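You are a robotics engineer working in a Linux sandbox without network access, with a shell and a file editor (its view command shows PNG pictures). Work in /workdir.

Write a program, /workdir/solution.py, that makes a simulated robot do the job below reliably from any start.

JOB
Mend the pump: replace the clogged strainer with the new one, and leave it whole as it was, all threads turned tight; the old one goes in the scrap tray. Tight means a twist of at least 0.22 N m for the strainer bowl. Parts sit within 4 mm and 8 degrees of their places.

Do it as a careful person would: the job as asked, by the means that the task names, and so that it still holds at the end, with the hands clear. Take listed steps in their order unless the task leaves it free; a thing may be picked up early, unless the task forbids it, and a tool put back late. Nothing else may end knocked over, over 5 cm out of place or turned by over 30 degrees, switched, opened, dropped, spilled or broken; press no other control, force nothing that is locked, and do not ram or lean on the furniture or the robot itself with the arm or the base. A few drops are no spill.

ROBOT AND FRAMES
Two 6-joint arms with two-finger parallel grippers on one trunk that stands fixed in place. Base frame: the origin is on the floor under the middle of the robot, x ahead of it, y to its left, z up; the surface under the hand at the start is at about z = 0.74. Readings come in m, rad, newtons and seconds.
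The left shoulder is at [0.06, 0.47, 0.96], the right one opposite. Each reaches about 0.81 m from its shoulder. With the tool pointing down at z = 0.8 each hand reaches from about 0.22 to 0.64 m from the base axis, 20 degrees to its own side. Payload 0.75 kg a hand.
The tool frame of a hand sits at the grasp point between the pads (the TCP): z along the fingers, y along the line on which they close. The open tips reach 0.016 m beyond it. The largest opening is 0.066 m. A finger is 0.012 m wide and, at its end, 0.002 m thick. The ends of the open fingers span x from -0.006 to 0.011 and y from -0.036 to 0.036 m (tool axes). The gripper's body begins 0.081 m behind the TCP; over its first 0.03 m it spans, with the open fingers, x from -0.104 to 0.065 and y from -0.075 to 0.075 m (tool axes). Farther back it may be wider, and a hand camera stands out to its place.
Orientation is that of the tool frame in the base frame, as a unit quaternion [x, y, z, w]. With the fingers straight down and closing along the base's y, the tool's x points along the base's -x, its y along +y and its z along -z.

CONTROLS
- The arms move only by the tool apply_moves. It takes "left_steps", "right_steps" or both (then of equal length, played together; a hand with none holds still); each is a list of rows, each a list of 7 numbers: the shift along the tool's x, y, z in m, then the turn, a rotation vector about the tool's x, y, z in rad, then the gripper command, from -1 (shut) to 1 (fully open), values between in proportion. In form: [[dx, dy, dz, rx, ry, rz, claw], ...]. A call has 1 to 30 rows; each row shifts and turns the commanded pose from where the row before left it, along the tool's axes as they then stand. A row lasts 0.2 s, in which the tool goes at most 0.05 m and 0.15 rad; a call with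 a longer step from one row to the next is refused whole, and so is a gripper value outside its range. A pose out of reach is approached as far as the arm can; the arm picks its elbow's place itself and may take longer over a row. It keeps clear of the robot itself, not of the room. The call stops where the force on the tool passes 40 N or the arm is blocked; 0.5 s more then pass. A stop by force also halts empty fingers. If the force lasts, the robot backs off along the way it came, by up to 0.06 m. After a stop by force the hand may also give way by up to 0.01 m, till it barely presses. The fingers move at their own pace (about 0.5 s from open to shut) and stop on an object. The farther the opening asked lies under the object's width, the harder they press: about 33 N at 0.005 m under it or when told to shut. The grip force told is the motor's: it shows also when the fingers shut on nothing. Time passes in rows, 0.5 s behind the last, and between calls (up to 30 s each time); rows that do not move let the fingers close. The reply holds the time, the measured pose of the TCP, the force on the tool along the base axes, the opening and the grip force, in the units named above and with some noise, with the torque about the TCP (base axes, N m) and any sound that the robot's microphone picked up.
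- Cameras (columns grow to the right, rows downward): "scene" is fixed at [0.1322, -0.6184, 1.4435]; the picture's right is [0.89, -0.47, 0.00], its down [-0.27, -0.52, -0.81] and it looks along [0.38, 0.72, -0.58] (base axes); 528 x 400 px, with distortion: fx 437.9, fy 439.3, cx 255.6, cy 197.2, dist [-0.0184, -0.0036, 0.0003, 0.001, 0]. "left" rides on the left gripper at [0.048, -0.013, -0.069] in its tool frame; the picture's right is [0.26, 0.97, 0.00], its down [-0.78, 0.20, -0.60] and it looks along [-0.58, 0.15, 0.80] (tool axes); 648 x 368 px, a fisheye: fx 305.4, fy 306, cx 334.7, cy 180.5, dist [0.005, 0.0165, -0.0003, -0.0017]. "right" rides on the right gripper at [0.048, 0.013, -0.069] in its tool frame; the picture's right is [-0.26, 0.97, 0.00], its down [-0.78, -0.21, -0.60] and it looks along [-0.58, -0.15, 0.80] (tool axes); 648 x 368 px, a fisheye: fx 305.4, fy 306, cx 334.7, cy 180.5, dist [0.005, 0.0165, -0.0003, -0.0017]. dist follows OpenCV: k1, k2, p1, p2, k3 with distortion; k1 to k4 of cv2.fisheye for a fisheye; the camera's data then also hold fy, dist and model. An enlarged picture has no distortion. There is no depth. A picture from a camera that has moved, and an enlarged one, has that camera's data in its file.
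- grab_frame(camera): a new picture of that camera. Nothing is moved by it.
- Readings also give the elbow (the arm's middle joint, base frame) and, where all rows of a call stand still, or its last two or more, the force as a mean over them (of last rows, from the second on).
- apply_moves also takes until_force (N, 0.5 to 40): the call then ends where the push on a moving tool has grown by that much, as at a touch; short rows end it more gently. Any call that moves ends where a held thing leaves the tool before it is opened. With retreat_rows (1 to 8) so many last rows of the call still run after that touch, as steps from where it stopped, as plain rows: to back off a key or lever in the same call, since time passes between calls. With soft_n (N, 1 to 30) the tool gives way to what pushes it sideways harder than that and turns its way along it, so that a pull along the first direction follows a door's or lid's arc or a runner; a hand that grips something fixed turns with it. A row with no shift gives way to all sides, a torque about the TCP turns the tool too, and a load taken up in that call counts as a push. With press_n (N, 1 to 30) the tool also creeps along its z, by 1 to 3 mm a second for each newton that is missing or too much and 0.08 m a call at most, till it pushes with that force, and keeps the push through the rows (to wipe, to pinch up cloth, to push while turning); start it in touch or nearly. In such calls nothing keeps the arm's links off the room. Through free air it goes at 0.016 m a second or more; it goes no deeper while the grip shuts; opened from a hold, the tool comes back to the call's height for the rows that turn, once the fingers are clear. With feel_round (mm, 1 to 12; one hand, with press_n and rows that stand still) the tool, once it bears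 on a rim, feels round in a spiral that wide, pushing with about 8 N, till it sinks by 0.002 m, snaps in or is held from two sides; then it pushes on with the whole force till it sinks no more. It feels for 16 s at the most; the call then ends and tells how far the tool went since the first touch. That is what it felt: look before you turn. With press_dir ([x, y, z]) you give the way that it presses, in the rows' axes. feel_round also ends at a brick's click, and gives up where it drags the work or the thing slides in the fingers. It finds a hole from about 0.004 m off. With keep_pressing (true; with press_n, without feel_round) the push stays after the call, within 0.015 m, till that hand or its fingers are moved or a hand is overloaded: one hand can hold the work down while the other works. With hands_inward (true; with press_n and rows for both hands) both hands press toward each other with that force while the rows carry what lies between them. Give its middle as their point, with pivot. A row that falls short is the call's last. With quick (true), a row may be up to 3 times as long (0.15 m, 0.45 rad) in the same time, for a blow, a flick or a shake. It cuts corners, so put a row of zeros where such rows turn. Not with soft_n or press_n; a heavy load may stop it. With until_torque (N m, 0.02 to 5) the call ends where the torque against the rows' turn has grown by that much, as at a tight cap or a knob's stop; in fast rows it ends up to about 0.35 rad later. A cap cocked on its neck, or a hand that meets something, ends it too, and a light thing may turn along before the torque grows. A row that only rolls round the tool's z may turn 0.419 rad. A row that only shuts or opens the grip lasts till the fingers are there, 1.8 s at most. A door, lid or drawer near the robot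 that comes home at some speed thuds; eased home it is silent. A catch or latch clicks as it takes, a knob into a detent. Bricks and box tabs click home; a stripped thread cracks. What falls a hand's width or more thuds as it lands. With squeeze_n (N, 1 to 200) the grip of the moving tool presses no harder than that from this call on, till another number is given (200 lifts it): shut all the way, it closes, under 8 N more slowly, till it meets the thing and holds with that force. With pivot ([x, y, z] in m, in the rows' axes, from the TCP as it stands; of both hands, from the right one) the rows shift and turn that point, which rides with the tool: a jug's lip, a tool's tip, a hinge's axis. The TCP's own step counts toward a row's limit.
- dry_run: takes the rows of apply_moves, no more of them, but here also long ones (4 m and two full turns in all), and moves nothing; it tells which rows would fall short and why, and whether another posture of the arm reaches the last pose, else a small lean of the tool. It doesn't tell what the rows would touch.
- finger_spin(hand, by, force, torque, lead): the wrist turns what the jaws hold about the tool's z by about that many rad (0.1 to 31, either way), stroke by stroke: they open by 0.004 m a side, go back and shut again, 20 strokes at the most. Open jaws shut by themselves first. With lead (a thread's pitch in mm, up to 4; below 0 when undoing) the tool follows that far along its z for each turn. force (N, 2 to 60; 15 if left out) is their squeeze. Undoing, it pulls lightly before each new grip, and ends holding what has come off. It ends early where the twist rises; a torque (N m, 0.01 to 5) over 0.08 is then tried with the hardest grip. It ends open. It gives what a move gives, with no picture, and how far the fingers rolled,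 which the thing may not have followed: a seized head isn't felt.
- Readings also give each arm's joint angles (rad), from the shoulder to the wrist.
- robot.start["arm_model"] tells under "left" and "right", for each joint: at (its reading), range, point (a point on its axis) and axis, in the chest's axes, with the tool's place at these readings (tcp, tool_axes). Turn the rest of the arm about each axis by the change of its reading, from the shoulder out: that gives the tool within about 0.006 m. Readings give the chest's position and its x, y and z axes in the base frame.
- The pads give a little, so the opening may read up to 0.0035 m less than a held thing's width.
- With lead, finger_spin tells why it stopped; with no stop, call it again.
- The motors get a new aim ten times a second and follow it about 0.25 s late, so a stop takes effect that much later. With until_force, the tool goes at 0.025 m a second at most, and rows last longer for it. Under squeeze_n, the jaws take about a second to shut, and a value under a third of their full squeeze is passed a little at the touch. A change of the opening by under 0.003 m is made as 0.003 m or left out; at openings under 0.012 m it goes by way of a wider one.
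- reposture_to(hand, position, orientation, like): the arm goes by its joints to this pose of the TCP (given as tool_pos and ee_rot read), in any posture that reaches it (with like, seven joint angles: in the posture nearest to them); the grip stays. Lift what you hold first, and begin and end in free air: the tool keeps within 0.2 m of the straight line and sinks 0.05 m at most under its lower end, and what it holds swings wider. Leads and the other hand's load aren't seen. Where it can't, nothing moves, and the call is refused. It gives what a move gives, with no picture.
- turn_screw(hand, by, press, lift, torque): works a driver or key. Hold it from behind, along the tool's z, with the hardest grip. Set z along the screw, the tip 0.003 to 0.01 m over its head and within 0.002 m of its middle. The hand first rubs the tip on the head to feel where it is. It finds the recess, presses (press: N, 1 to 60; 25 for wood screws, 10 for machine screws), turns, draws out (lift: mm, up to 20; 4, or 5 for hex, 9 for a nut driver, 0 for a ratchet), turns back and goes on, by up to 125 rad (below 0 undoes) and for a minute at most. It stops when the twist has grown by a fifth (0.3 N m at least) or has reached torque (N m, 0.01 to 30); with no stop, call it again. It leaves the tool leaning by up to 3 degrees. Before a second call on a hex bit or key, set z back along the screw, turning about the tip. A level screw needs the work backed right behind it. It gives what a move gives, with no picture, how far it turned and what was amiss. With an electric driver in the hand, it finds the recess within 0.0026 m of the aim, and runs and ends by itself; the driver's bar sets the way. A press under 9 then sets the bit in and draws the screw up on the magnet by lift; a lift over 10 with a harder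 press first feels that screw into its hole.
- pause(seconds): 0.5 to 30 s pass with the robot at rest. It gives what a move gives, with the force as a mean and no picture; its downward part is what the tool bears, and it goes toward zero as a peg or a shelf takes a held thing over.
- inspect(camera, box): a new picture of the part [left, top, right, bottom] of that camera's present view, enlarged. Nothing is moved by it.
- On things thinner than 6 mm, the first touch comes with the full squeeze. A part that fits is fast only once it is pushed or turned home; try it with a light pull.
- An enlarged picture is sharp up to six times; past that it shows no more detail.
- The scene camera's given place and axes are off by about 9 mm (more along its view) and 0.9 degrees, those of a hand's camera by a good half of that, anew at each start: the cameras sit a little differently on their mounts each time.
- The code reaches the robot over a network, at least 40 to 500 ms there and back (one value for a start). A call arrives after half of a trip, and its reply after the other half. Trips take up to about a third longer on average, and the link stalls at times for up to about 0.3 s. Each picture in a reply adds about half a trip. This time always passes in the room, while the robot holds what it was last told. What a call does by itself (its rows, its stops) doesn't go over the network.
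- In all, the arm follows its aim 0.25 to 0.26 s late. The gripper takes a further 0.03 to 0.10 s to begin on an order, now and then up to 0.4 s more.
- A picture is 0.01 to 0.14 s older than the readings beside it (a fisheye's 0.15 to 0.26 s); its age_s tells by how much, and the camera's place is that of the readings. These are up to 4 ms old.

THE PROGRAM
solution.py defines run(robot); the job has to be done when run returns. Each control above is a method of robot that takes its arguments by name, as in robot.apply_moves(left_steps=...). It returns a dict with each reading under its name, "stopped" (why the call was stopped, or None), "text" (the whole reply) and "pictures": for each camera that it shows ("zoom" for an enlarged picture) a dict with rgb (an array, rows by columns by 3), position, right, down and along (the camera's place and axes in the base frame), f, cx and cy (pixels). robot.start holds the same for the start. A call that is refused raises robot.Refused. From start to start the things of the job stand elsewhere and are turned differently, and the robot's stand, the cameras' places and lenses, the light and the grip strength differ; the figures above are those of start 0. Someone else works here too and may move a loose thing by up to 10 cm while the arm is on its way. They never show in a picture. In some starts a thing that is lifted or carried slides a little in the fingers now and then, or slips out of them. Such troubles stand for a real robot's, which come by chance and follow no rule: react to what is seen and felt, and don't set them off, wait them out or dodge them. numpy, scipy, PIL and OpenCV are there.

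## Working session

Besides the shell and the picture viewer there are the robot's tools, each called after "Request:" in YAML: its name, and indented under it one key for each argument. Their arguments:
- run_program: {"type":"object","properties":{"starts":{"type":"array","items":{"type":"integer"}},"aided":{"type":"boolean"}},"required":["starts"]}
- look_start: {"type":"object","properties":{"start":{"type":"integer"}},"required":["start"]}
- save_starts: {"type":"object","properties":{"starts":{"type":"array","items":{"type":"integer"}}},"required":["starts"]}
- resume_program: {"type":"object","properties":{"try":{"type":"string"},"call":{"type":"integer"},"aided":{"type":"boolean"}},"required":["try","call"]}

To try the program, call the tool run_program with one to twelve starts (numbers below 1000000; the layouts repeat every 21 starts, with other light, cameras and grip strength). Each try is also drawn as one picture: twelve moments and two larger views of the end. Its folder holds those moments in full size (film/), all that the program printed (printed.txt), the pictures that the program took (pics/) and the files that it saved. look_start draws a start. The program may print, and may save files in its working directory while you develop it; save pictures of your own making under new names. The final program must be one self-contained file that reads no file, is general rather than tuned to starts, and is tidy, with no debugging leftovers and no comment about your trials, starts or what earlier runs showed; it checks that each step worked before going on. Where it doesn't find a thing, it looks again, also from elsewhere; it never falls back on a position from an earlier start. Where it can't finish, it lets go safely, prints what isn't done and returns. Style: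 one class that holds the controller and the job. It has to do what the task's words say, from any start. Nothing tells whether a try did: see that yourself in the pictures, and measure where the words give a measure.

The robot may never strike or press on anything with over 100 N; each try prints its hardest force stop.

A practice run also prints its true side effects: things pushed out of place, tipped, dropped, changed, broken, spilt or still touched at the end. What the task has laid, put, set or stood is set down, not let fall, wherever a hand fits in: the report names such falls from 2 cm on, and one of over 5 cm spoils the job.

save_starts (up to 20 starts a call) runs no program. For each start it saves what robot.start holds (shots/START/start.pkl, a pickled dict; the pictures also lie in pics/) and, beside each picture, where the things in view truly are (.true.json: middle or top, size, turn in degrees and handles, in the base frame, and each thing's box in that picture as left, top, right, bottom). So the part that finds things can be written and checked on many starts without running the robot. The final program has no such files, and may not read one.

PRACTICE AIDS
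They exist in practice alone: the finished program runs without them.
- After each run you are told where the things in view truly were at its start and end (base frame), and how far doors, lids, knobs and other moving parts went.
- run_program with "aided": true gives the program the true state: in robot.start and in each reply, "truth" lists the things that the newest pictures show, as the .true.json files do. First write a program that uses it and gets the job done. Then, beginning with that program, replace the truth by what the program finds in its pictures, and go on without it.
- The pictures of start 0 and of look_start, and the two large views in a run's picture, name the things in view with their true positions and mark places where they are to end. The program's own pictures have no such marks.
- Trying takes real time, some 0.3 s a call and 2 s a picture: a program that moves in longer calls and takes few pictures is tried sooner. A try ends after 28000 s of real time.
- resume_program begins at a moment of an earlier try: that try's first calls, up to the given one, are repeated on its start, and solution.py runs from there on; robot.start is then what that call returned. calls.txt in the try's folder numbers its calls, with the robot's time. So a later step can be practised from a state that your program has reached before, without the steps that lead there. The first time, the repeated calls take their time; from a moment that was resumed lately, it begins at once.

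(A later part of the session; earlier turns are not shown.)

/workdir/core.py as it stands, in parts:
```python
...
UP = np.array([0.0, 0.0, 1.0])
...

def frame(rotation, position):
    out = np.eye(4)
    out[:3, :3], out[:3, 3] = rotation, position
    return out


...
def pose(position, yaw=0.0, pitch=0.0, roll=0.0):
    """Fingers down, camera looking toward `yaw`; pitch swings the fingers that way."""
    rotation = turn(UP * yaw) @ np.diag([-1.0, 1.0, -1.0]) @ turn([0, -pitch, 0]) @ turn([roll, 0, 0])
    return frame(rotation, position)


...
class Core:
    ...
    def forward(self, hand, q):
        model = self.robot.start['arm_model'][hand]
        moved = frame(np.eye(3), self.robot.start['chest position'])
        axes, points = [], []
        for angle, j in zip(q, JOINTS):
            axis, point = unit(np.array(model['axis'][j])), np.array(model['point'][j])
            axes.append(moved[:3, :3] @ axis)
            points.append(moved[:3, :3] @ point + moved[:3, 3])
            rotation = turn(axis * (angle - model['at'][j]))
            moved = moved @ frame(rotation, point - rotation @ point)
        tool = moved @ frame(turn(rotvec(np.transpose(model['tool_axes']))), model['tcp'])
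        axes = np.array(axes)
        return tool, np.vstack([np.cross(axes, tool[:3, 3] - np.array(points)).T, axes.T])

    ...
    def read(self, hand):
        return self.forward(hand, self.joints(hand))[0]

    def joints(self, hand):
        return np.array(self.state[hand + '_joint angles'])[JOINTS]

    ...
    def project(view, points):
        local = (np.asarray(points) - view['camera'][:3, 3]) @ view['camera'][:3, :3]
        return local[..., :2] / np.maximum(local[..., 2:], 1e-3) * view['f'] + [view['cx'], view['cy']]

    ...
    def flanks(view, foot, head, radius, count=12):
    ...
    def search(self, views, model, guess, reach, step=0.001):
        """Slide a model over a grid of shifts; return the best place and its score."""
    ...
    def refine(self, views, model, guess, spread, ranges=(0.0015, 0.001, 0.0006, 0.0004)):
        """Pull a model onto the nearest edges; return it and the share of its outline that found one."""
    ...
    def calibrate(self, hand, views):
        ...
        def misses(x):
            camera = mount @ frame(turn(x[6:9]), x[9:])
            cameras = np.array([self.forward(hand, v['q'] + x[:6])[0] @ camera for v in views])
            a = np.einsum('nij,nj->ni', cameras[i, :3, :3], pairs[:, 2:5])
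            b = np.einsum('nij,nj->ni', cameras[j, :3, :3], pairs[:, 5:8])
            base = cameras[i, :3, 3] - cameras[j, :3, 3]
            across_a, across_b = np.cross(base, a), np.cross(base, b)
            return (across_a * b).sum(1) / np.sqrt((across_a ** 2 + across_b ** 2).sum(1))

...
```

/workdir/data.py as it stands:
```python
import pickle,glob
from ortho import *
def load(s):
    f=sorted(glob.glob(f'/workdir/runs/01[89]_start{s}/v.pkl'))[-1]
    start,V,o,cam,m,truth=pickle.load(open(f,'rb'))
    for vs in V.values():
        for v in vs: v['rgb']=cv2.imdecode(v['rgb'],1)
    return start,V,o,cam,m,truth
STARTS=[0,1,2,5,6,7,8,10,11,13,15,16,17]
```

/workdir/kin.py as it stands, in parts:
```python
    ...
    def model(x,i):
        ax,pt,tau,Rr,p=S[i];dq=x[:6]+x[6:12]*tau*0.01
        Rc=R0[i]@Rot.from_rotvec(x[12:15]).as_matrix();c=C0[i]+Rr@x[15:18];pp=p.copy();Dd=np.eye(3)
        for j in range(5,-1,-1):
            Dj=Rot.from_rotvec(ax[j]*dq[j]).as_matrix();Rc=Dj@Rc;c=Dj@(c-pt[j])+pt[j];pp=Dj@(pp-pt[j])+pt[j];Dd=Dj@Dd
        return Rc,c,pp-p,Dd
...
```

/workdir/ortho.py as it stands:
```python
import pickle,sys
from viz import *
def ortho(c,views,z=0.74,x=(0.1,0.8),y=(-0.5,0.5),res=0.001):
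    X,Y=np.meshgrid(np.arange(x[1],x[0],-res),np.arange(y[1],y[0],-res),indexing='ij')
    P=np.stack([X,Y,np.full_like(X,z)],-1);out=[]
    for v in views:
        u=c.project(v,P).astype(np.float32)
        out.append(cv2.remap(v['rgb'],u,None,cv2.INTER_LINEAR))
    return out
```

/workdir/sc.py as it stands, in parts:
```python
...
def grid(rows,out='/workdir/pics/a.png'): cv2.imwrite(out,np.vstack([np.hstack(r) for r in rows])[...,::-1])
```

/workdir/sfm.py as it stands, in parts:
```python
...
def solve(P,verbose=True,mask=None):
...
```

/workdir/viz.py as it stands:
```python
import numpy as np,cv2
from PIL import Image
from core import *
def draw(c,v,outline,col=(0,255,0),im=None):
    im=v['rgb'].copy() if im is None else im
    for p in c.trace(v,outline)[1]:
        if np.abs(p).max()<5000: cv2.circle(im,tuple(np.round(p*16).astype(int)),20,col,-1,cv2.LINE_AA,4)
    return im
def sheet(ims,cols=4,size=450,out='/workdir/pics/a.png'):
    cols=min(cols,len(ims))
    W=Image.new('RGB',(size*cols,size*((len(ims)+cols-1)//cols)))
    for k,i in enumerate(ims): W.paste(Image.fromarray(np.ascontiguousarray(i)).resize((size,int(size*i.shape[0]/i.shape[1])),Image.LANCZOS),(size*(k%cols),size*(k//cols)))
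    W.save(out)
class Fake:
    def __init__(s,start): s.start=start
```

View /workdir/pics/a.png

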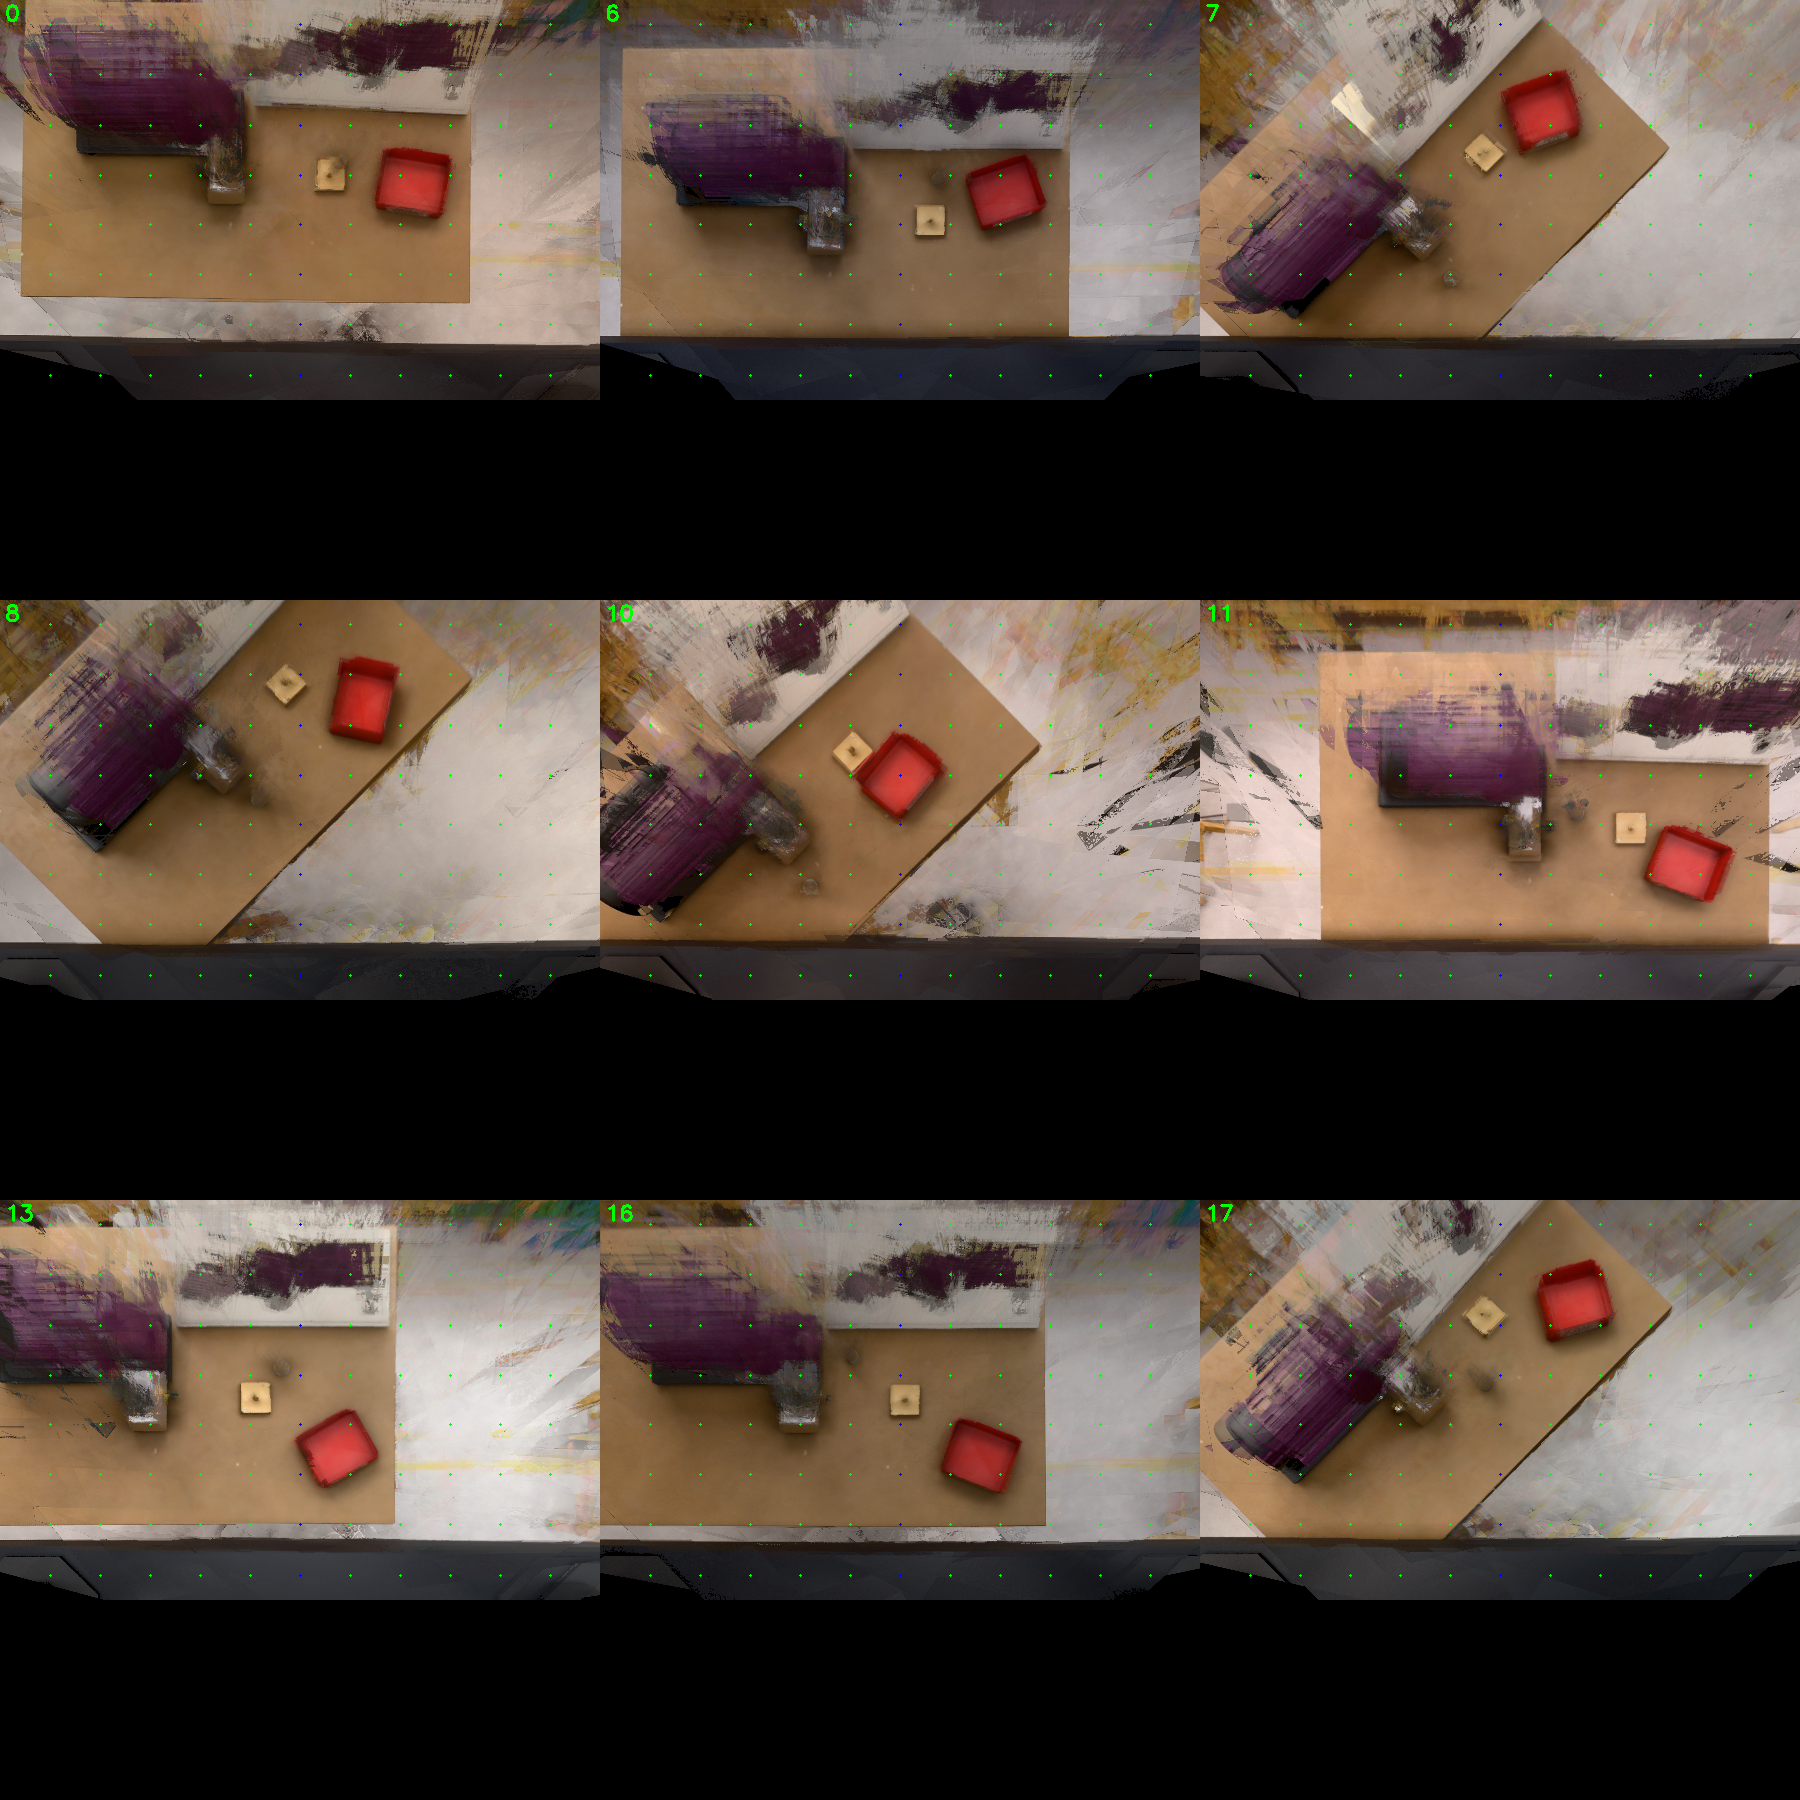

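```bash
cd /workdir; cat > dims.py <<'E'
from viz import *
import pickle
np.set_printoptions(precision=2,suppress=True,linewidth=200)
start=pickle.load(open('cal4.pkl','rb'))[0];c=Core(Fake(start))
A=pickle.load(open('runs/012_start4/views.pkl','rb'));B=pickle.load(open('runs/013_start4/views.pkl','rb'))
C=pickle.load(open('runs/007_start4/v.pkl','rb'))[1]['cap']
print(len(A),len(B))
ims=[]
def fit(name,vs,model,x,dims):
    x=np.r_[x,dims];sp=np.r_[[0.003]*3,[0.001]*len(dims)]
    x,_=c.search(vs,model,x,[0.003,0.003,0.004],0.0005)
    x,q=c.refine(vs,model,x,sp,(0.001,0.0006,0.0004,0.0003));print(name,x*1e3,q)
    for v in vs[:2]: ims.append(draw(c,v,model(v,x)))
R=c.rim
b=np.array([0.419,0.1007,0])
fit('cap',C[:4],lambda v,x:[R(v,x[:3],UP,x[3],'far'),R(v,x[:3]-x[5]*UP,UP,x[4],'near',24),R(v,x[:3]-0.129*UP,UP,x[6],'near',24)],b+[0,0,.924],[0.025,0.0255,0.022,0.026])
fit('spring',A[2:5],lambda v,x:[R(v,x[:3],UP,x[3],'far'),R(v,x[:3],UP,x[4],'near'),R(v,x[:3]-x[5]*UP,UP,x[3],'near',24)],b+[0,0,.914],[0.012,0.0095,0.022])
fit('disc',A[7:10],lambda v,x:[R(v,x[:3],UP,x[3]),R(v,x[:3]-x[4]*UP,UP,x[3],'near',24),R(v,x[:3]+x[5]*UP,UP,x[6])],b+[0,0,.891],[0.0175,0.012,0.016,0.004])
fit('disc table',B[3:4],lambda v,x:[R(v,x[:3],UP,0.0175),R(v,x[:3]-x[4]*UP,UP,0.0175,'near',24),R(v,x[:3],UP,x[3])],[0.407,0.236,0.752],[0.0075,0.012])
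fit('old',B[4:6],lambda v,x:[R(v,x[:3],UP,x[3]),R(v,x[:3]-x[4]*UP,UP,x[3],'near',24),R(v,x[:3]+x[5]*UP,UP,x[6])],b+[0,0,.879],[0.015,0.07,0.028,0.004])
fit('rod',B[10:12],lambda v,x:[R(v,x[:3],UP,x[3]),R(v,x[:3]-x[4]*UP,UP,x[5]),c.flanks(v,x[:3]-0.09*UP,x[:3]-0.012*UP,x[6])],b+[0,0,.907],[0.004,0.098,0.019,0.007])
fit('new',B[12:14],lambda v,x:[R(v,x[:3],UP,x[3],'far'),R(v,x[:3],UP,x[4]),R(v,x[:3]-x[5]*UP,UP,x[3],'near',24),R(v,x[:3]-x[6]*UP,UP,x[3],'near',24)],[0.288,-0.0445,0.81],[0.015,0.0075,0.07,0.005])
sheet(ims,5,390)
E
python3 dims.py
```

```text
10 17
cap [423.12 104.28 925.74  24.95  25.73  22.03  25.85] 0.11979166666666667
spring [419.74 101.2  913.8   11.68   9.44  21.91] 0.33611111111111114
disc [419.79 101.12 892.09  17.43  11.88  14.62   3.82] 0.30277777777777776
disc table [407.7  236.5  752.35   7.68  11.91] 0.8
old [419.64 100.77 877.68  14.87  69.97  28.05   4.03] 0.2791666666666667
rod [419.5  100.74 906.14   4.    97.97  18.93   6.91] 0.49583333333333335
new [288.31 -44.17 810.96  15.07   7.64  70.     5.4 ] 0.53125
```

View /workdir/pics/a.png

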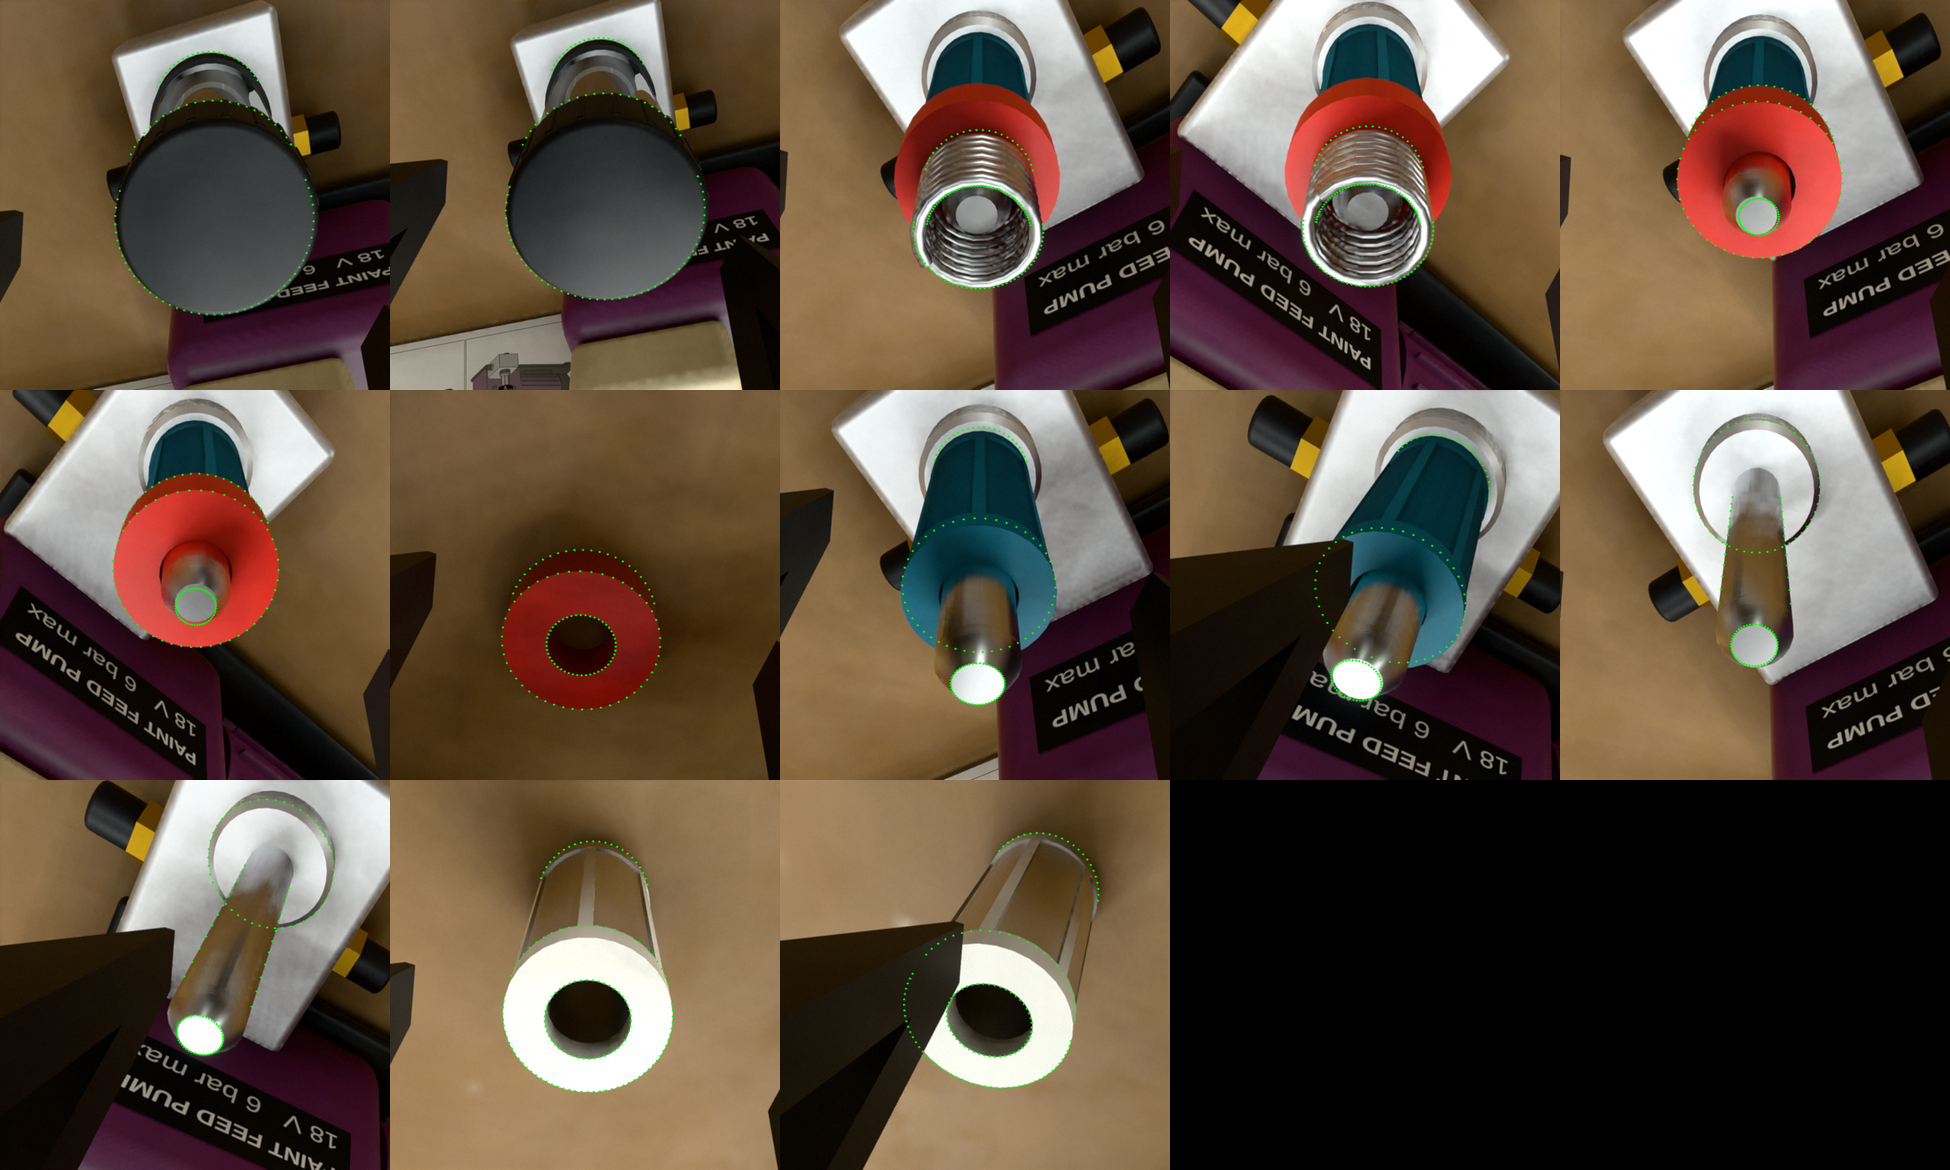

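```bash
cd /workdir; cat > box.py <<'E'
from data import *
import itertools
start,V,o,cam,m,truth=load(6);c=Core(Fake(start))
b=np.array([0.37,0.15,0])
def seg(im,v,p,q,col):
    P=np.linspace(p,q,30);l=(P-v['camera'][:3,3])@v['camera'][:3,2];u=c.project(v,P[l>0.02])
    if len(u)>1: cv2.polylines(im,[np.round(u).astype(np.int32)],False,col,1,cv2.LINE_AA)
def box(im,v,lo,hi,col):
    C=np.array(list(itertools.product(*zip(lo,hi))))
    for i in range(8):
        for j in range(i):
            if bin(i^j).count('1')==1: seg(im,v,C[i],C[j],col)
ims=[]
for v in [V['left'][k] for k in (0,3,6,8)]+[V['right'][k] for k in (1,5,6,7)]:
    im=(255*(v['rgb']/255.)**0.7).astype(np.uint8)
    box(im,v,b+[-0.036,-0.036,0.74],b+[0.06,0.036,0.795],(0,255,0))
    box(im,v,b+[0.058,-0.045,0.74],b+[0.195,0.295,0.90],(0,255,255))
    box(im,v,b+[0.08,-0.04,0.90],b+[0.17,0.25,0.933],(255,255,0))
    L=[b+[0.172,-0.055,0.74],b+[0.172,-0.475,0.74],b+[0.325,-0.475,1.005],b+[0.325,-0.055,1.005]]
    for k in range(4): seg(im,v,L[k],L[k-1],(255,0,0))
    seg(im,v,np.array([0.2,-0.6,0.83]),np.array([0.2,0.6,0.83]),(255,0,255))
    ims.append(im)
sheet(ims,4,480)
E
python3 box.py
```

```text
(no output)
```

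View /workdir/pics/a.png

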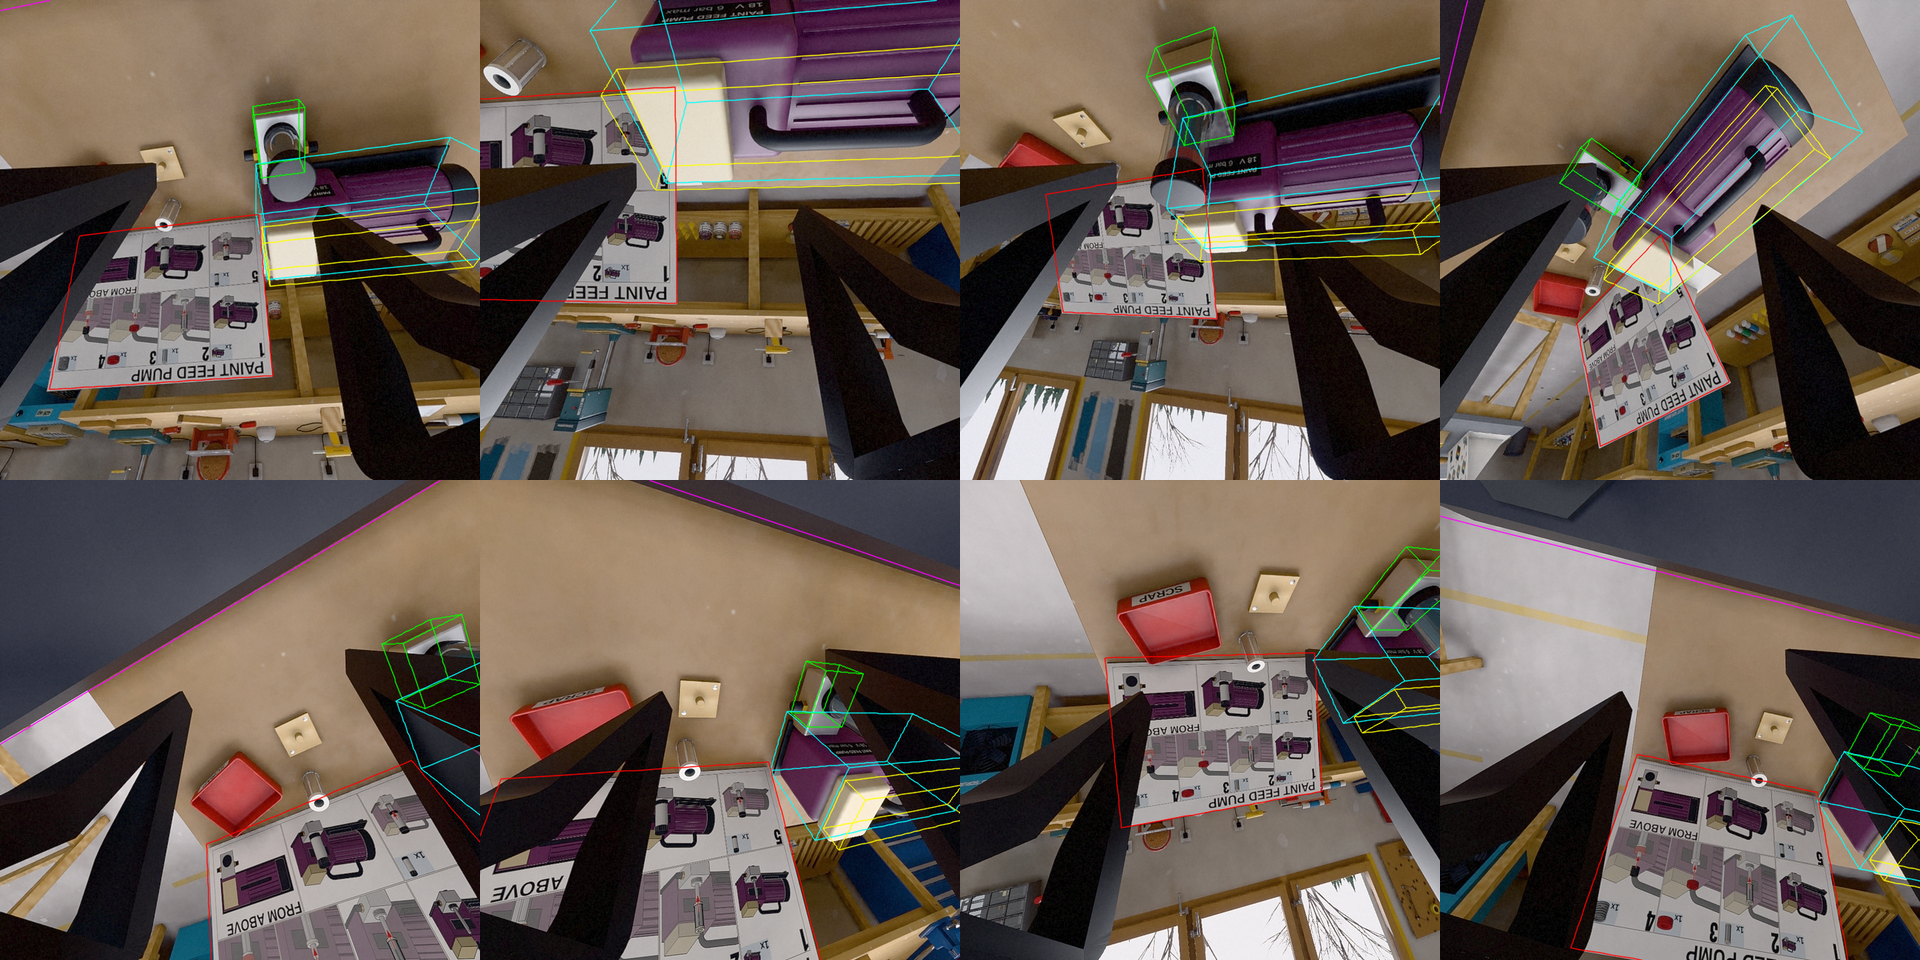

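```bash
cd /workdir; mkdir -p src; cat > src/00_head.py <<'E'
"""Replace the clogged strainer of the paint feed pump.

The arms calibrate themselves from their own pictures, map the bench, take the bowl, spring, disc and
old strainer off the rod, put the old strainer in the scrap tray, and build the pump up again.
A part's pose has its origin in the middle of the part's top face and its z axis out of that face.
"""
from types import SimpleNamespace

import cv2
import numpy as np
from scipy.optimize import least_squares
from scipy.spatial.transform import Rotation

UP = np.array([0.0, 0.0, 1.0])
SIDE = {'left': 1.0, 'right': -1.0}
JOINTS = [0, 1, 3, 4, 5, 6]
# Lag of each joint behind its aim: a fixed share and one that grows with the tool's lever arm.
FRICTION = np.array([[2.5, 2.7, 7.3, 1.8, 3.2, 3.8], [0, 34, 0, 0, 0, 0]]) / 1000
SAG = np.array([[0, -3.8, 4.6, 0, 2.3, 0], [0, 60, 0, 0, 30, 0]]) / 1000
WRIST, REACH, MAX_OPENING = 0.2, 0.592, 0.066
WIDE, FULL = (100, 0, 548, 368), (0, 0, 648, 368)
CELL = 0.002
GRID = np.stack(np.meshgrid(np.arange(0.16, 0.86, CELL), np.arange(-0.6, 0.6, CELL), indexing='ij'), axis=-1)

BOWL, SPRING, DISC, OLD, NEW, ROD = 'bowl', 'spring', 'sealing disc', 'old strainer', 'new strainer', 'rod'
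# top: height of the top face over the bench when fitted; depth: how far under that face the grasp point goes;
# rims: (depth, radius, arc) of the circles that show as edges; walls: (from depth, to depth, radius).
STRAINER = dict(radius=0.015, hole=0.0076, height=0.07, top=0.139, depth=0.009, squeeze=20,
                rims=[(0, 0.015, 'all'), (0, 0.0076, 'all'), (0.07, 0.015, 'near')], walls=[(0.005, 0.07, 0.0148)])
PARTS = {
    BOWL: SimpleNamespace(radius=0.0255, hole=0, height=0.129, top=0.184, depth=0.012, squeeze=200, colour='black',
                          rims=[(0.001, 0.0252, 'far'), (0.022, 0.0255, 'near'), (0.129, 0.026, 'near')],
                          walls=[(0.002, 0.022, 0.0255), (0.113, 0.129, 0.026)]),
    SPRING: SimpleNamespace(radius=0.0118, hole=0.0094, height=0.024, top=0.175, depth=0.006, squeeze=20, colour='white',
                            rims=[(0.001, 0.0118, 'far'), (0.001, 0.0094, 'all'), (0.023, 0.0118, 'near')],
                            walls=[(0.002, 0.023, 0.0118)]),
    DISC: SimpleNamespace(radius=0.0175, hole=0.0076, height=0.012, top=0.151, depth=-0.005, squeeze=20, colour='red',
                          rims=[(0, 0.0175, 'all'), (0, 0.0076, 'all'), (0.012, 0.0175, 'near')], walls=[(0, 0.012, 0.0175)]),
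    OLD: SimpleNamespace(colour='teal', **STRAINER),
    NEW: SimpleNamespace(colour='white', **STRAINER),
    ROD: SimpleNamespace(radius=0.007, hole=0, height=0.098, top=0.167, colour='white',
                         rims=[(0, 0.004, 'all')], walls=[(0.012, 0.026, 0.0069)]),
}
THREAD_LEAD = 0.003 / (2 * np.pi)
TIGHT = 0.4
# Boxes (low corner, high corner) round the pump, from the foot of its rod: x to the back, y along the motor.
PUMP = [((-0.037, -0.037, 0), (0.06, 0.037, 0.056)), ((0.005, -0.062, 0), (0.04, 0.062, 0.045)),
        ((0.06, -0.045, 0), (0.195, 0.295, 0.16)), ((0.08, -0.04, 0), (0.17, 0.25, 0.193))]


def turn(vector):
    return cv2.Rodrigues(np.array(vector, float))[0]


def rotvec(matrix):
    return Rotation.from_matrix(matrix).as_rotvec()


def unit(vectors):
    return vectors / np.linalg.norm(vectors, axis=-1, keepdims=True)


def frame(position, rotation=np.eye(3)):
    out = np.eye(4)
    out[:3, :3], out[:3, 3] = rotation, position
    return out


def apply(pose, points):
    return np.asarray(points) @ pose[:3, :3].T + pose[:3, 3]


def raised(pose, height):
    return frame(UP * height) @ pose


def downward(position, yaw=0.0, pitch=0.0, roll=0.0):
    """Tool pose with the fingers down and the camera facing `yaw`; `pitch` swings the fingers that way."""
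    return frame(position, turn(UP * yaw) @ np.diag([-1.0, 1.0, -1.0]) @ turn([0, -pitch, 0]) @ turn([roll, 0, 0]))


def ramp(value, low, high):
    return np.clip((value - low) / (high - low), 0, 1)


class PumpRepair:
    def __init__(self, robot):
        self.robot = robot
        self.state = dict(robot.start)
        self.offsets = {hand: np.zeros(6) for hand in SIDE}
        self.command = {hand: self.tool(hand) for hand in SIDE}
        self.mount = {hand: np.linalg.inv(self.tool(hand)) @ self.given(robot.start['pictures'][hand]) for hand in SIDE}
        self.camera = dict(self.mount)
        self.width = dict.fromkeys(SIDE, MAX_OPENING)
        self.table = 0.74
        self.table_tint = None
        self.room = None
        self.pump = None
        self.tray = None
        self.main = None
        self.where = {}
        self.fitted = [ROD, OLD, DISC, SPRING, BOWL]
        self.held = None

E
cat > src/10_motion.py <<'E'
    # ---- kinematics

    def forward(self, hand, q):
        """Tool pose and Jacobian at joint angles q."""
        model = self.robot.start['arm_model'][hand]
        moved = frame(self.robot.start['chest position'])
        axes, points = [], []
        for angle, joint in zip(q, JOINTS):
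            axis, point = unit(np.array(model['axis'][joint])), np.array(model['point'][joint])
            axes.append(moved[:3, :3] @ axis)
            points.append(apply(moved, point))
            rotation = turn(axis * (angle - model['at'][joint]))
            moved = moved @ frame(point - rotation @ point, rotation)
        left, _, right = np.linalg.svd(np.transpose(model['tool_axes']))
        tool = moved @ frame(model['tcp'], left @ right)
        return tool, np.vstack([np.cross(axes, tool[:3, 3] - np.array(points)).T, np.transpose(axes)])

    def inverse(self, hand, tool, seed):
        q = np.array(seed, float)
        for _ in range(60):
            now, jacobian = self.forward(hand, q)
            error = np.r_[tool[:3, 3] - now[:3, 3], rotvec(tool[:3, :3] @ now[:3, :3].T)]
            if np.abs(error).max() < 1e-6:
                return q
            step = np.linalg.solve(jacobian.T @ jacobian + 1e-7 * np.eye(6), jacobian.T @ error)
            q += step * min(1.0, 0.3 / np.abs(step).max())
            q[2] = max(q[2], 0.1)
        raise RuntimeError(f'the {hand} hand cannot reach {tool[:3, 3].round(3)}')

    def posture(self, hand, tool):
        """The elbow-up joint angles of a pose, with the wrist's roll in its middle turn."""
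        bearing = self.bearing(hand, tool[:3, 3] - WRIST * tool[:3, 2])
        roll = np.angle(complex(tool[1, 1], -tool[0, 1]) * np.exp(-1j * bearing))
        q = self.inverse(hand, tool, [-bearing, 0.4, 1.2, 0.0, 1.3, roll])
        q[5] = np.angle(np.exp(1j * q[5]))
        return q

    def joints(self, hand):
        return np.array(self.state[hand + '_joint angles'])[JOINTS] + self.offsets[hand]

    def tool(self, hand):
        return self.forward(hand, self.joints(hand))[0]

    def shoulder(self, hand):
        return np.add(self.robot.start['chest position'], self.robot.start['arm_model'][hand]['point'][1])

    def bearing(self, hand, point):
        away = point - self.shoulder(hand)
        return np.arctan2(away[1], away[0])

    def stretch(self, hand, tools):
        """Distance from the shoulder to the wrist."""
        return np.linalg.norm(tools[..., :3, 3] - WRIST * tools[..., :3, 2] - self.shoulder(hand), axis=-1)

    # ---- motion

    def anchor(self, hand):
        """Give the arm an absolute aim, so that the relative rows start from a known pose."""
        here = self.forward(hand, self.joints(hand) - self.offsets[hand])[0]
        position, orientation = here[:3, 3].round(4), Rotation.from_matrix(here[:3, :3]).as_quat().round(4)
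        self.state.update(self.robot.reposture_to(hand=hand, position=position.tolist(), orientation=orientation.tolist(),
                                                  like=self.state[hand + '_joint angles']))
        self.command[hand] = frame(position, Rotation.from_quat(orientation).as_matrix())

    def send(self, hand, commands, **options):
        rows, claw = [], 2 * self.width[hand] / MAX_OPENING - 1
        reached = self.command[hand]
        for command in commands:
            step = np.linalg.inv(reached) @ command
            row = np.r_[step[:3, 3], rotvec(step[:3, :3]), claw].round(4)
            rows.append(row.tolist())
            reached = reached @ frame(row[:3], turn(row[3:6]))
        self.state.update(self.robot.apply_moves(**{hand + '_steps': rows}, **options))
        if self.state['stopped']:
            reached = self.forward(hand, self.joints(hand) - self.offsets[hand])[0]
        self.command[hand] = reached
        return not self.state['stopped']

    def follow(self, hand, path, **options):
        """Play a joint path, leading each joint by its sag and friction; tell whether it ran to its end."""
        steps = np.diff(path, axis=0)
        ways = np.sign(steps) * (np.abs(steps) > 0.001 / len(steps))
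        commands = []
        for q, way in [*zip(path[1:], ways), *[(path[-1], ways[-1])] * 2, (path[-1], 0)]:
            lever = -self.forward(hand, q)[1][2]
            lead = way * (FRICTION[0] + FRICTION[1] * lever) - (SAG[0] + SAG[1] * lever)
            commands.append(self.forward(hand, q + lead - self.offsets[hand])[0])
        return all(self.send(hand, commands[i:i + 30], **options) for i in range(0, len(commands), 30))

    def line(self, hand, q, goal, step):
        """Joint path along a straight line from posture q to a pose."""
        start = self.forward(hand, q)[0]
        shift, spin = goal[:3, 3] - start[:3, 3], rotvec(goal[:3, :3] @ start[:3, :3].T)
        count = int(max(np.linalg.norm(shift) / step, np.linalg.norm(spin) / 0.1)) + 1
        path = [q]
        for share in np.arange(1, count + 1) / count:
            path.append(self.inverse(hand, frame(start[:3, 3] + shift * share, turn(spin * share) @ start[:3, :3]), path[-1]))
        return path

    def move(self, hand, *goals, step=0.02, **options):
        path = [self.joints(hand)]
        for goal in goals:
            path += self.line(hand, path[-1], goal, step)[1:]
        return self.follow(hand, path, **options)

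    def settle(self, hand, goal, tolerance=0.001):
        trim = np.zeros(3)
        for _ in range(4):
            miss = self.tool(hand)[:3, 3] - goal[:3, 3]
            if np.linalg.norm(miss * [1, 1, 0.5]) < tolerance:
                return
            trim -= 0.3 * np.clip(miss, -0.003, 0.003)
            self.move(hand, frame(trim) @ goal)

    def roll(self, hand, start, angle, lead=0.0, step=0.12, **options):
        """Turn the tool from pose `start` about the rod, rising by `lead` a radian; return the pose aimed at."""
        axis = frame(self.pump[:3, 3])
        count = int(abs(angle) / step) + 1
        path = [self.joints(hand)]
        for turned in np.arange(1, count + 1) / count * angle:
            goal = axis @ frame(UP * lead * turned, turn(UP * turned)) @ np.linalg.inv(axis) @ start
            path.append(self.inverse(hand, goal, path[-1]))
        self.follow(hand, path, **options)
        return goal

    def set_width(self, hand, width, squeeze=200):
        self.width[hand] = min(width, MAX_OPENING)
        self.send(hand, [self.command[hand]], squeeze_n=squeeze)

E
cat > src/20_pictures.py <<'E'
    # ---- pictures

    @staticmethod
    def given(picture):
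        return frame(picture['position'], turn(rotvec(np.c_[picture['right'], picture['down'], picture['along']])))

    def look(self, hand, box=WIDE):
        picture = self.robot.inspect(camera=hand, box=[int(round(edge)) for edge in box])['pictures']['zoom']
        view = SimpleNamespace(hand=hand, rgb=picture['rgb'], f=picture['f'], middle=np.array([picture['cx'], picture['cy']]),
                               given=self.given(picture), reading=self.joints(hand) - self.offsets[hand], cache={})
        return self.pose_view(view)

    def pose_view(self, view):
        hand = view.hand
        view.q = self.inverse(hand, view.given @ np.linalg.inv(self.mount[hand]), view.reading)
        view.tool = self.forward(hand, view.q + self.offsets[hand])[0]
        view.camera = view.tool @ self.camera[hand]
        return view

    def look_at(self, hand, point, radius):
        """An enlarged picture of a ball round `point`."""
        lens = self.robot.start['pictures'][hand]
        local = apply(np.linalg.inv(self.tool(hand) @ self.camera[hand]), point)
        angle = np.arctan2(np.hypot(*local[:2]), local[2])
        size = np.array(lens['rgb'].shape[1::-1])
        half = np.clip(lens['f'] * np.arctan(radius / np.linalg.norm(local)), 40, size[1] / 2)
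        middle = np.clip([lens['cx'], lens['cy']] + lens['f'] * angle * unit(local[:2]), half, size - half)
        return self.look(hand, np.r_[middle - half, middle + half])

    @staticmethod
    def project(view, points):
        local = apply(np.linalg.inv(view.camera), points)
        return local[..., :2] / np.maximum(local[..., 2:], 1e-3) * view.f + view.middle

    def sample(self, view, image, points):
        """Values of a picture-sized image at a two-dimensional array of points; zero outside the picture."""
        return cv2.remap(image, self.project(view, points).astype(np.float32), None, cv2.INTER_LINEAR)

    # ---- calibration

    def survey(self, hand):
        """Pictures of the bench from postures that turn every joint."""
        side, views = SIDE[hand], []
        for x, y, height, yaw, pitch, roll in [
                (0.30, 0.12, 0.34, -0.3, 0.0, 0.0), (0.27, 0.06, 0.29, 0.2, -0.35, 0.0), (0.38, 0.12, 0.28, 0.5, 0.0, 0.0),
                (0.44, 0.20, 0.29, -0.2, 0.35, 0.0), (0.40, 0.16, 0.27, -0.9, 0.0, 0.0), (0.30, 0.10, 0.26, -0.5, -0.1, 0.3),
                (0.28, 0.22, 0.26, -0.4, 0.45, 0.0), (0.27, 0.24, 0.36, -0.5, -0.3, 0.0), (0.40, 0.32, 0.34, -1.0, 0.0, 0.0),
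                (0.33, 0.30, 0.30, -0.3, 0.0, -0.3), (0.32, 0.20, 0.26, 0.2, 0.0, 0.0), (0.32, 0.20, 0.32, -0.5, -0.2, 0.0)]:
            self.move(hand, downward([x, y * side, self.table + height], yaw * side, pitch, roll * side), step=0.03)
            self.state.update(self.robot.pause(seconds=0.5))
            views.append(self.look(hand))
        return views

    @staticmethod
    def matches(views):
        """Rows of (view, other view, ray, other ray) for features that two pictures share."""
        sift, matcher = cv2.SIFT_create(1200, contrastThreshold=0.015, enable_precise_upscale=True), cv2.BFMatcher()
        features, pairs = [], []
        for view in views:
            points, codes = sift.detectAndCompute(cv2.cvtColor(view.rgb, cv2.COLOR_RGB2GRAY), None)
            flat = (cv2.KeyPoint_convert(points) - view.middle) / view.f
            features.append((unit(np.c_[flat, np.ones(len(flat))]), np.sqrt(codes / codes.sum(1, keepdims=True))))
        for i, (rays, codes) in enumerate(features):
            for j, (other_rays, other_codes) in enumerate(features[:i]):
                found = [(rays[a.queryIdx], other_rays[a.trainIdx]) for a, b in matcher.knnMatch(codes, other_codes, k=2)
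                         if a.distance < 0.75 * b.distance]
                if len(found) >= 15:
                    pairs += [(i, j, *u, *v) for u, v in found if np.linalg.norm(u - v) > 0.01]
        return np.array(pairs)

    def calibrate(self, hand, views):
        """Find the joint offsets and the camera mount that make the matched rays of all pictures meet."""
        mounts = np.array([np.linalg.inv(self.forward(hand, view.reading)[0]) @ view.given for view in views])
        mount = self.mount[hand] = frame(np.median(mounts[:, :3, 3], axis=0), Rotation.from_matrix(mounts[:, :3, :3]).mean().as_matrix())
        angles = [self.pose_view(view).q for view in views]
        pairs = self.matches(views)
        if len(pairs) < 300:
            raise RuntimeError(f'the {hand} camera sees too little to be calibrated')
        i, j = pairs[:, :2].astype(int).T
        spread = np.array([0.03, 0.003, 0.01, 0.06, 0.04, 0.06] + [0.004] * 3 + [0.008] * 3)
        drift = self.forward(hand, angles[-1])[1][:3] * spread[:6] / 0.005

        def misses(x):
            x = x * spread
            cameras = np.array([self.forward(hand, q + x[:6])[0] for q in angles]) @ mount @ frame(x[6:9], turn(x[9:]))
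            a = np.einsum('nij,nj->ni', cameras[i, :3, :3], pairs[:, 2:5])
            b = np.einsum('nij,nj->ni', cameras[j, :3, :3], pairs[:, 5:8])
            base = cameras[i, :3, 3] - cameras[j, :3, 3]
            across_a, across_b = np.cross(base, a), np.cross(base, b)
            return (across_a * b).sum(1) / np.sqrt((across_a ** 2 + across_b ** 2).sum(1))

        x = np.zeros(12)
        for scale in np.repeat([0.02, 0.008, 0.003, 0.0015, 0.001], 3):
            weight = 1 / (1 + (misses(x) / scale) ** 2) / (6 * scale)
            x = least_squares(lambda y: np.r_[misses(y) * weight, drift @ y[:6], y], x, max_nfev=3).x
        if np.mean(np.abs(misses(x)) < 0.002) < 0.3:
            raise RuntimeError(f'the pictures of the {hand} camera do not agree with each other')
        x *= spread
        self.offsets[hand], self.camera[hand] = x[:6], mount @ frame(x[6:9], turn(x[9:]))
        for view in views:
            self.pose_view(view)

E
cat > src/30_bench.py <<'E'
    # ---- the bench

    def tint(self, rgb, colour):
        """How well each pixel fits a named colour, from 0 to 1."""
        red, green, blue = np.moveaxis(np.log(rgb.astype(np.float32) + 6), -1, 0)
        light = np.maximum(red, np.maximum(green, blue))
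        grey = ramp(light - np.minimum(red, np.minimum(green, blue)), 0.45, 0.25)
        if colour == 'red':
            return ramp(red - green, 0.55, 0.8) * ramp(blue - green, 0.35, 0.15)
        if colour == 'purple':
            return ramp(red - green, 0.2, 0.4) * ramp(blue - green, 0.1, 0.3)
        if colour == 'teal':
            return ramp(np.minimum(green, blue) - red, 0.1, 0.3)
        if colour == 'white':
            return grey * ramp(light, 4.5, 5.0)
        if colour == 'black':
            return np.maximum(grey * ramp(light, 5.3, 4.9), ramp(light, 3.8, 3.3))
        return ramp(np.hypot(red - green - self.table_tint[0], blue - green - self.table_tint[1]), 0.3, 0.18)

    def flatten(self, view, height, grid=GRID):
        """The picture laid on a level plane over the bench, and where that is neither outside it nor behind a finger."""
        points = np.dstack([grid, np.full(grid.shape[:2], self.table + height)])
        return self.sample(view, cv2.GaussianBlur(view.rgb, (0, 0), 0.7), points), self.sample(view, self.unhidden(view), points) > 0.99

    def unhidden(self, view):
        """Mask of the pixels that the hand's own fingers leave free."""
        if 'free' not in view.cache:
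            free = np.ones(view.rgb.shape[:2], np.float32)
            for side in (1, -1):
                corners = [(x, side * (view.width / 2 + y), z) for x, y, z in FINGER]
                pixels = self.project(view, apply(view.tool, corners))
                cv2.fillConvexPoly(free, cv2.convexHull(pixels.clip(-9000, 9000).astype(np.int32)), 0)
            view.cache['free'] = free
        return view.cache['free']

E
cat > build.py <<'E'
import glob
open('/workdir/job.py','w').write(''.join(open(f).read() for f in sorted(glob.glob('/workdir/src/*.py'))))
E
sed -i 's/given=self.given(picture), reading=self.joints(hand) - self.offsets\[hand\], cache={})/given=self.given(picture), reading=self.joints(hand) - self.offsets[hand],\n                               width=self.state[hand + '"'"'_opening'"'"'], cache={})/' src/20_pictures.py
python3 - <<'E'
s=open('/workdir/src/00_head.py').read()
s=s.replace("WIDE, FULL","""# Corners of a finger in the tool frame, y counted outward from its pad.
FINGER = [(x, y, z) for xs, ys, z in [((-0.004, 0.009), (-0.002, 0.004), 0.019), ((-0.028, 0.03), (-0.002, 0.022), -0.048),
                                      ((-0.028, 0.025), (-0.002, 0.022), -0.07)] for x in xs for y in ys]
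WIDE, FULL""")
open('/workdir/src/00_head.py','w').write(s)
E
python3 build.py; cat > off.py <<'E'
import pickle,glob,time
from job import *
from viz import sheet,Fake
from PIL import Image
np.set_printoptions(precision=2,suppress=True,linewidth=200)
STARTS=[0,1,2,5,6,7,8,10,11,13,15,16,17]
def load(s):
    f=sorted(glob.glob(f'/workdir/runs/01[89]_start{s}/v.pkl'))[-1]
    start,V,o,cam,m,truth=pickle.load(open(f,'rb'))
    c=PumpRepair(Fake(start));c.offsets,c.camera,c.mount=o,cam,m
    W={}
    for k,vs in V.items():
        W[k]=[SimpleNamespace(hand=v['hand'],rgb=cv2.imdecode(v['rgb'],1),f=v['f'],middle=np.array([v['cx'],v['cy']]),given=v['given'],reading=v['q'],q=v['q'],tool=v['tool'],camera=v['camera'],width=0.066,cache={}) for v in vs]
    return c,W,truth
E
python3 - <<'E'
import sys;sys.path.insert(0,'/workdir')
from off import *
ims=[]
for s in STARTS[:6]:
    c,W,T=load(s)
    for v in (W['left'][6],W['right'][6],W['full'][0]):
        im=(255*(v.rgb/255.)**0.6).astype(np.uint8);m=c.unhidden(v).astype(np.uint8)
        cv2.drawContours(im,cv2.findContours(m,cv2.RETR_LIST,cv2.CHAIN_APPROX_NONE)[0],-1,(0,255,0),2);ims.append(im)
sheet(ims,6,320)
E
```

```text
(no output)
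```

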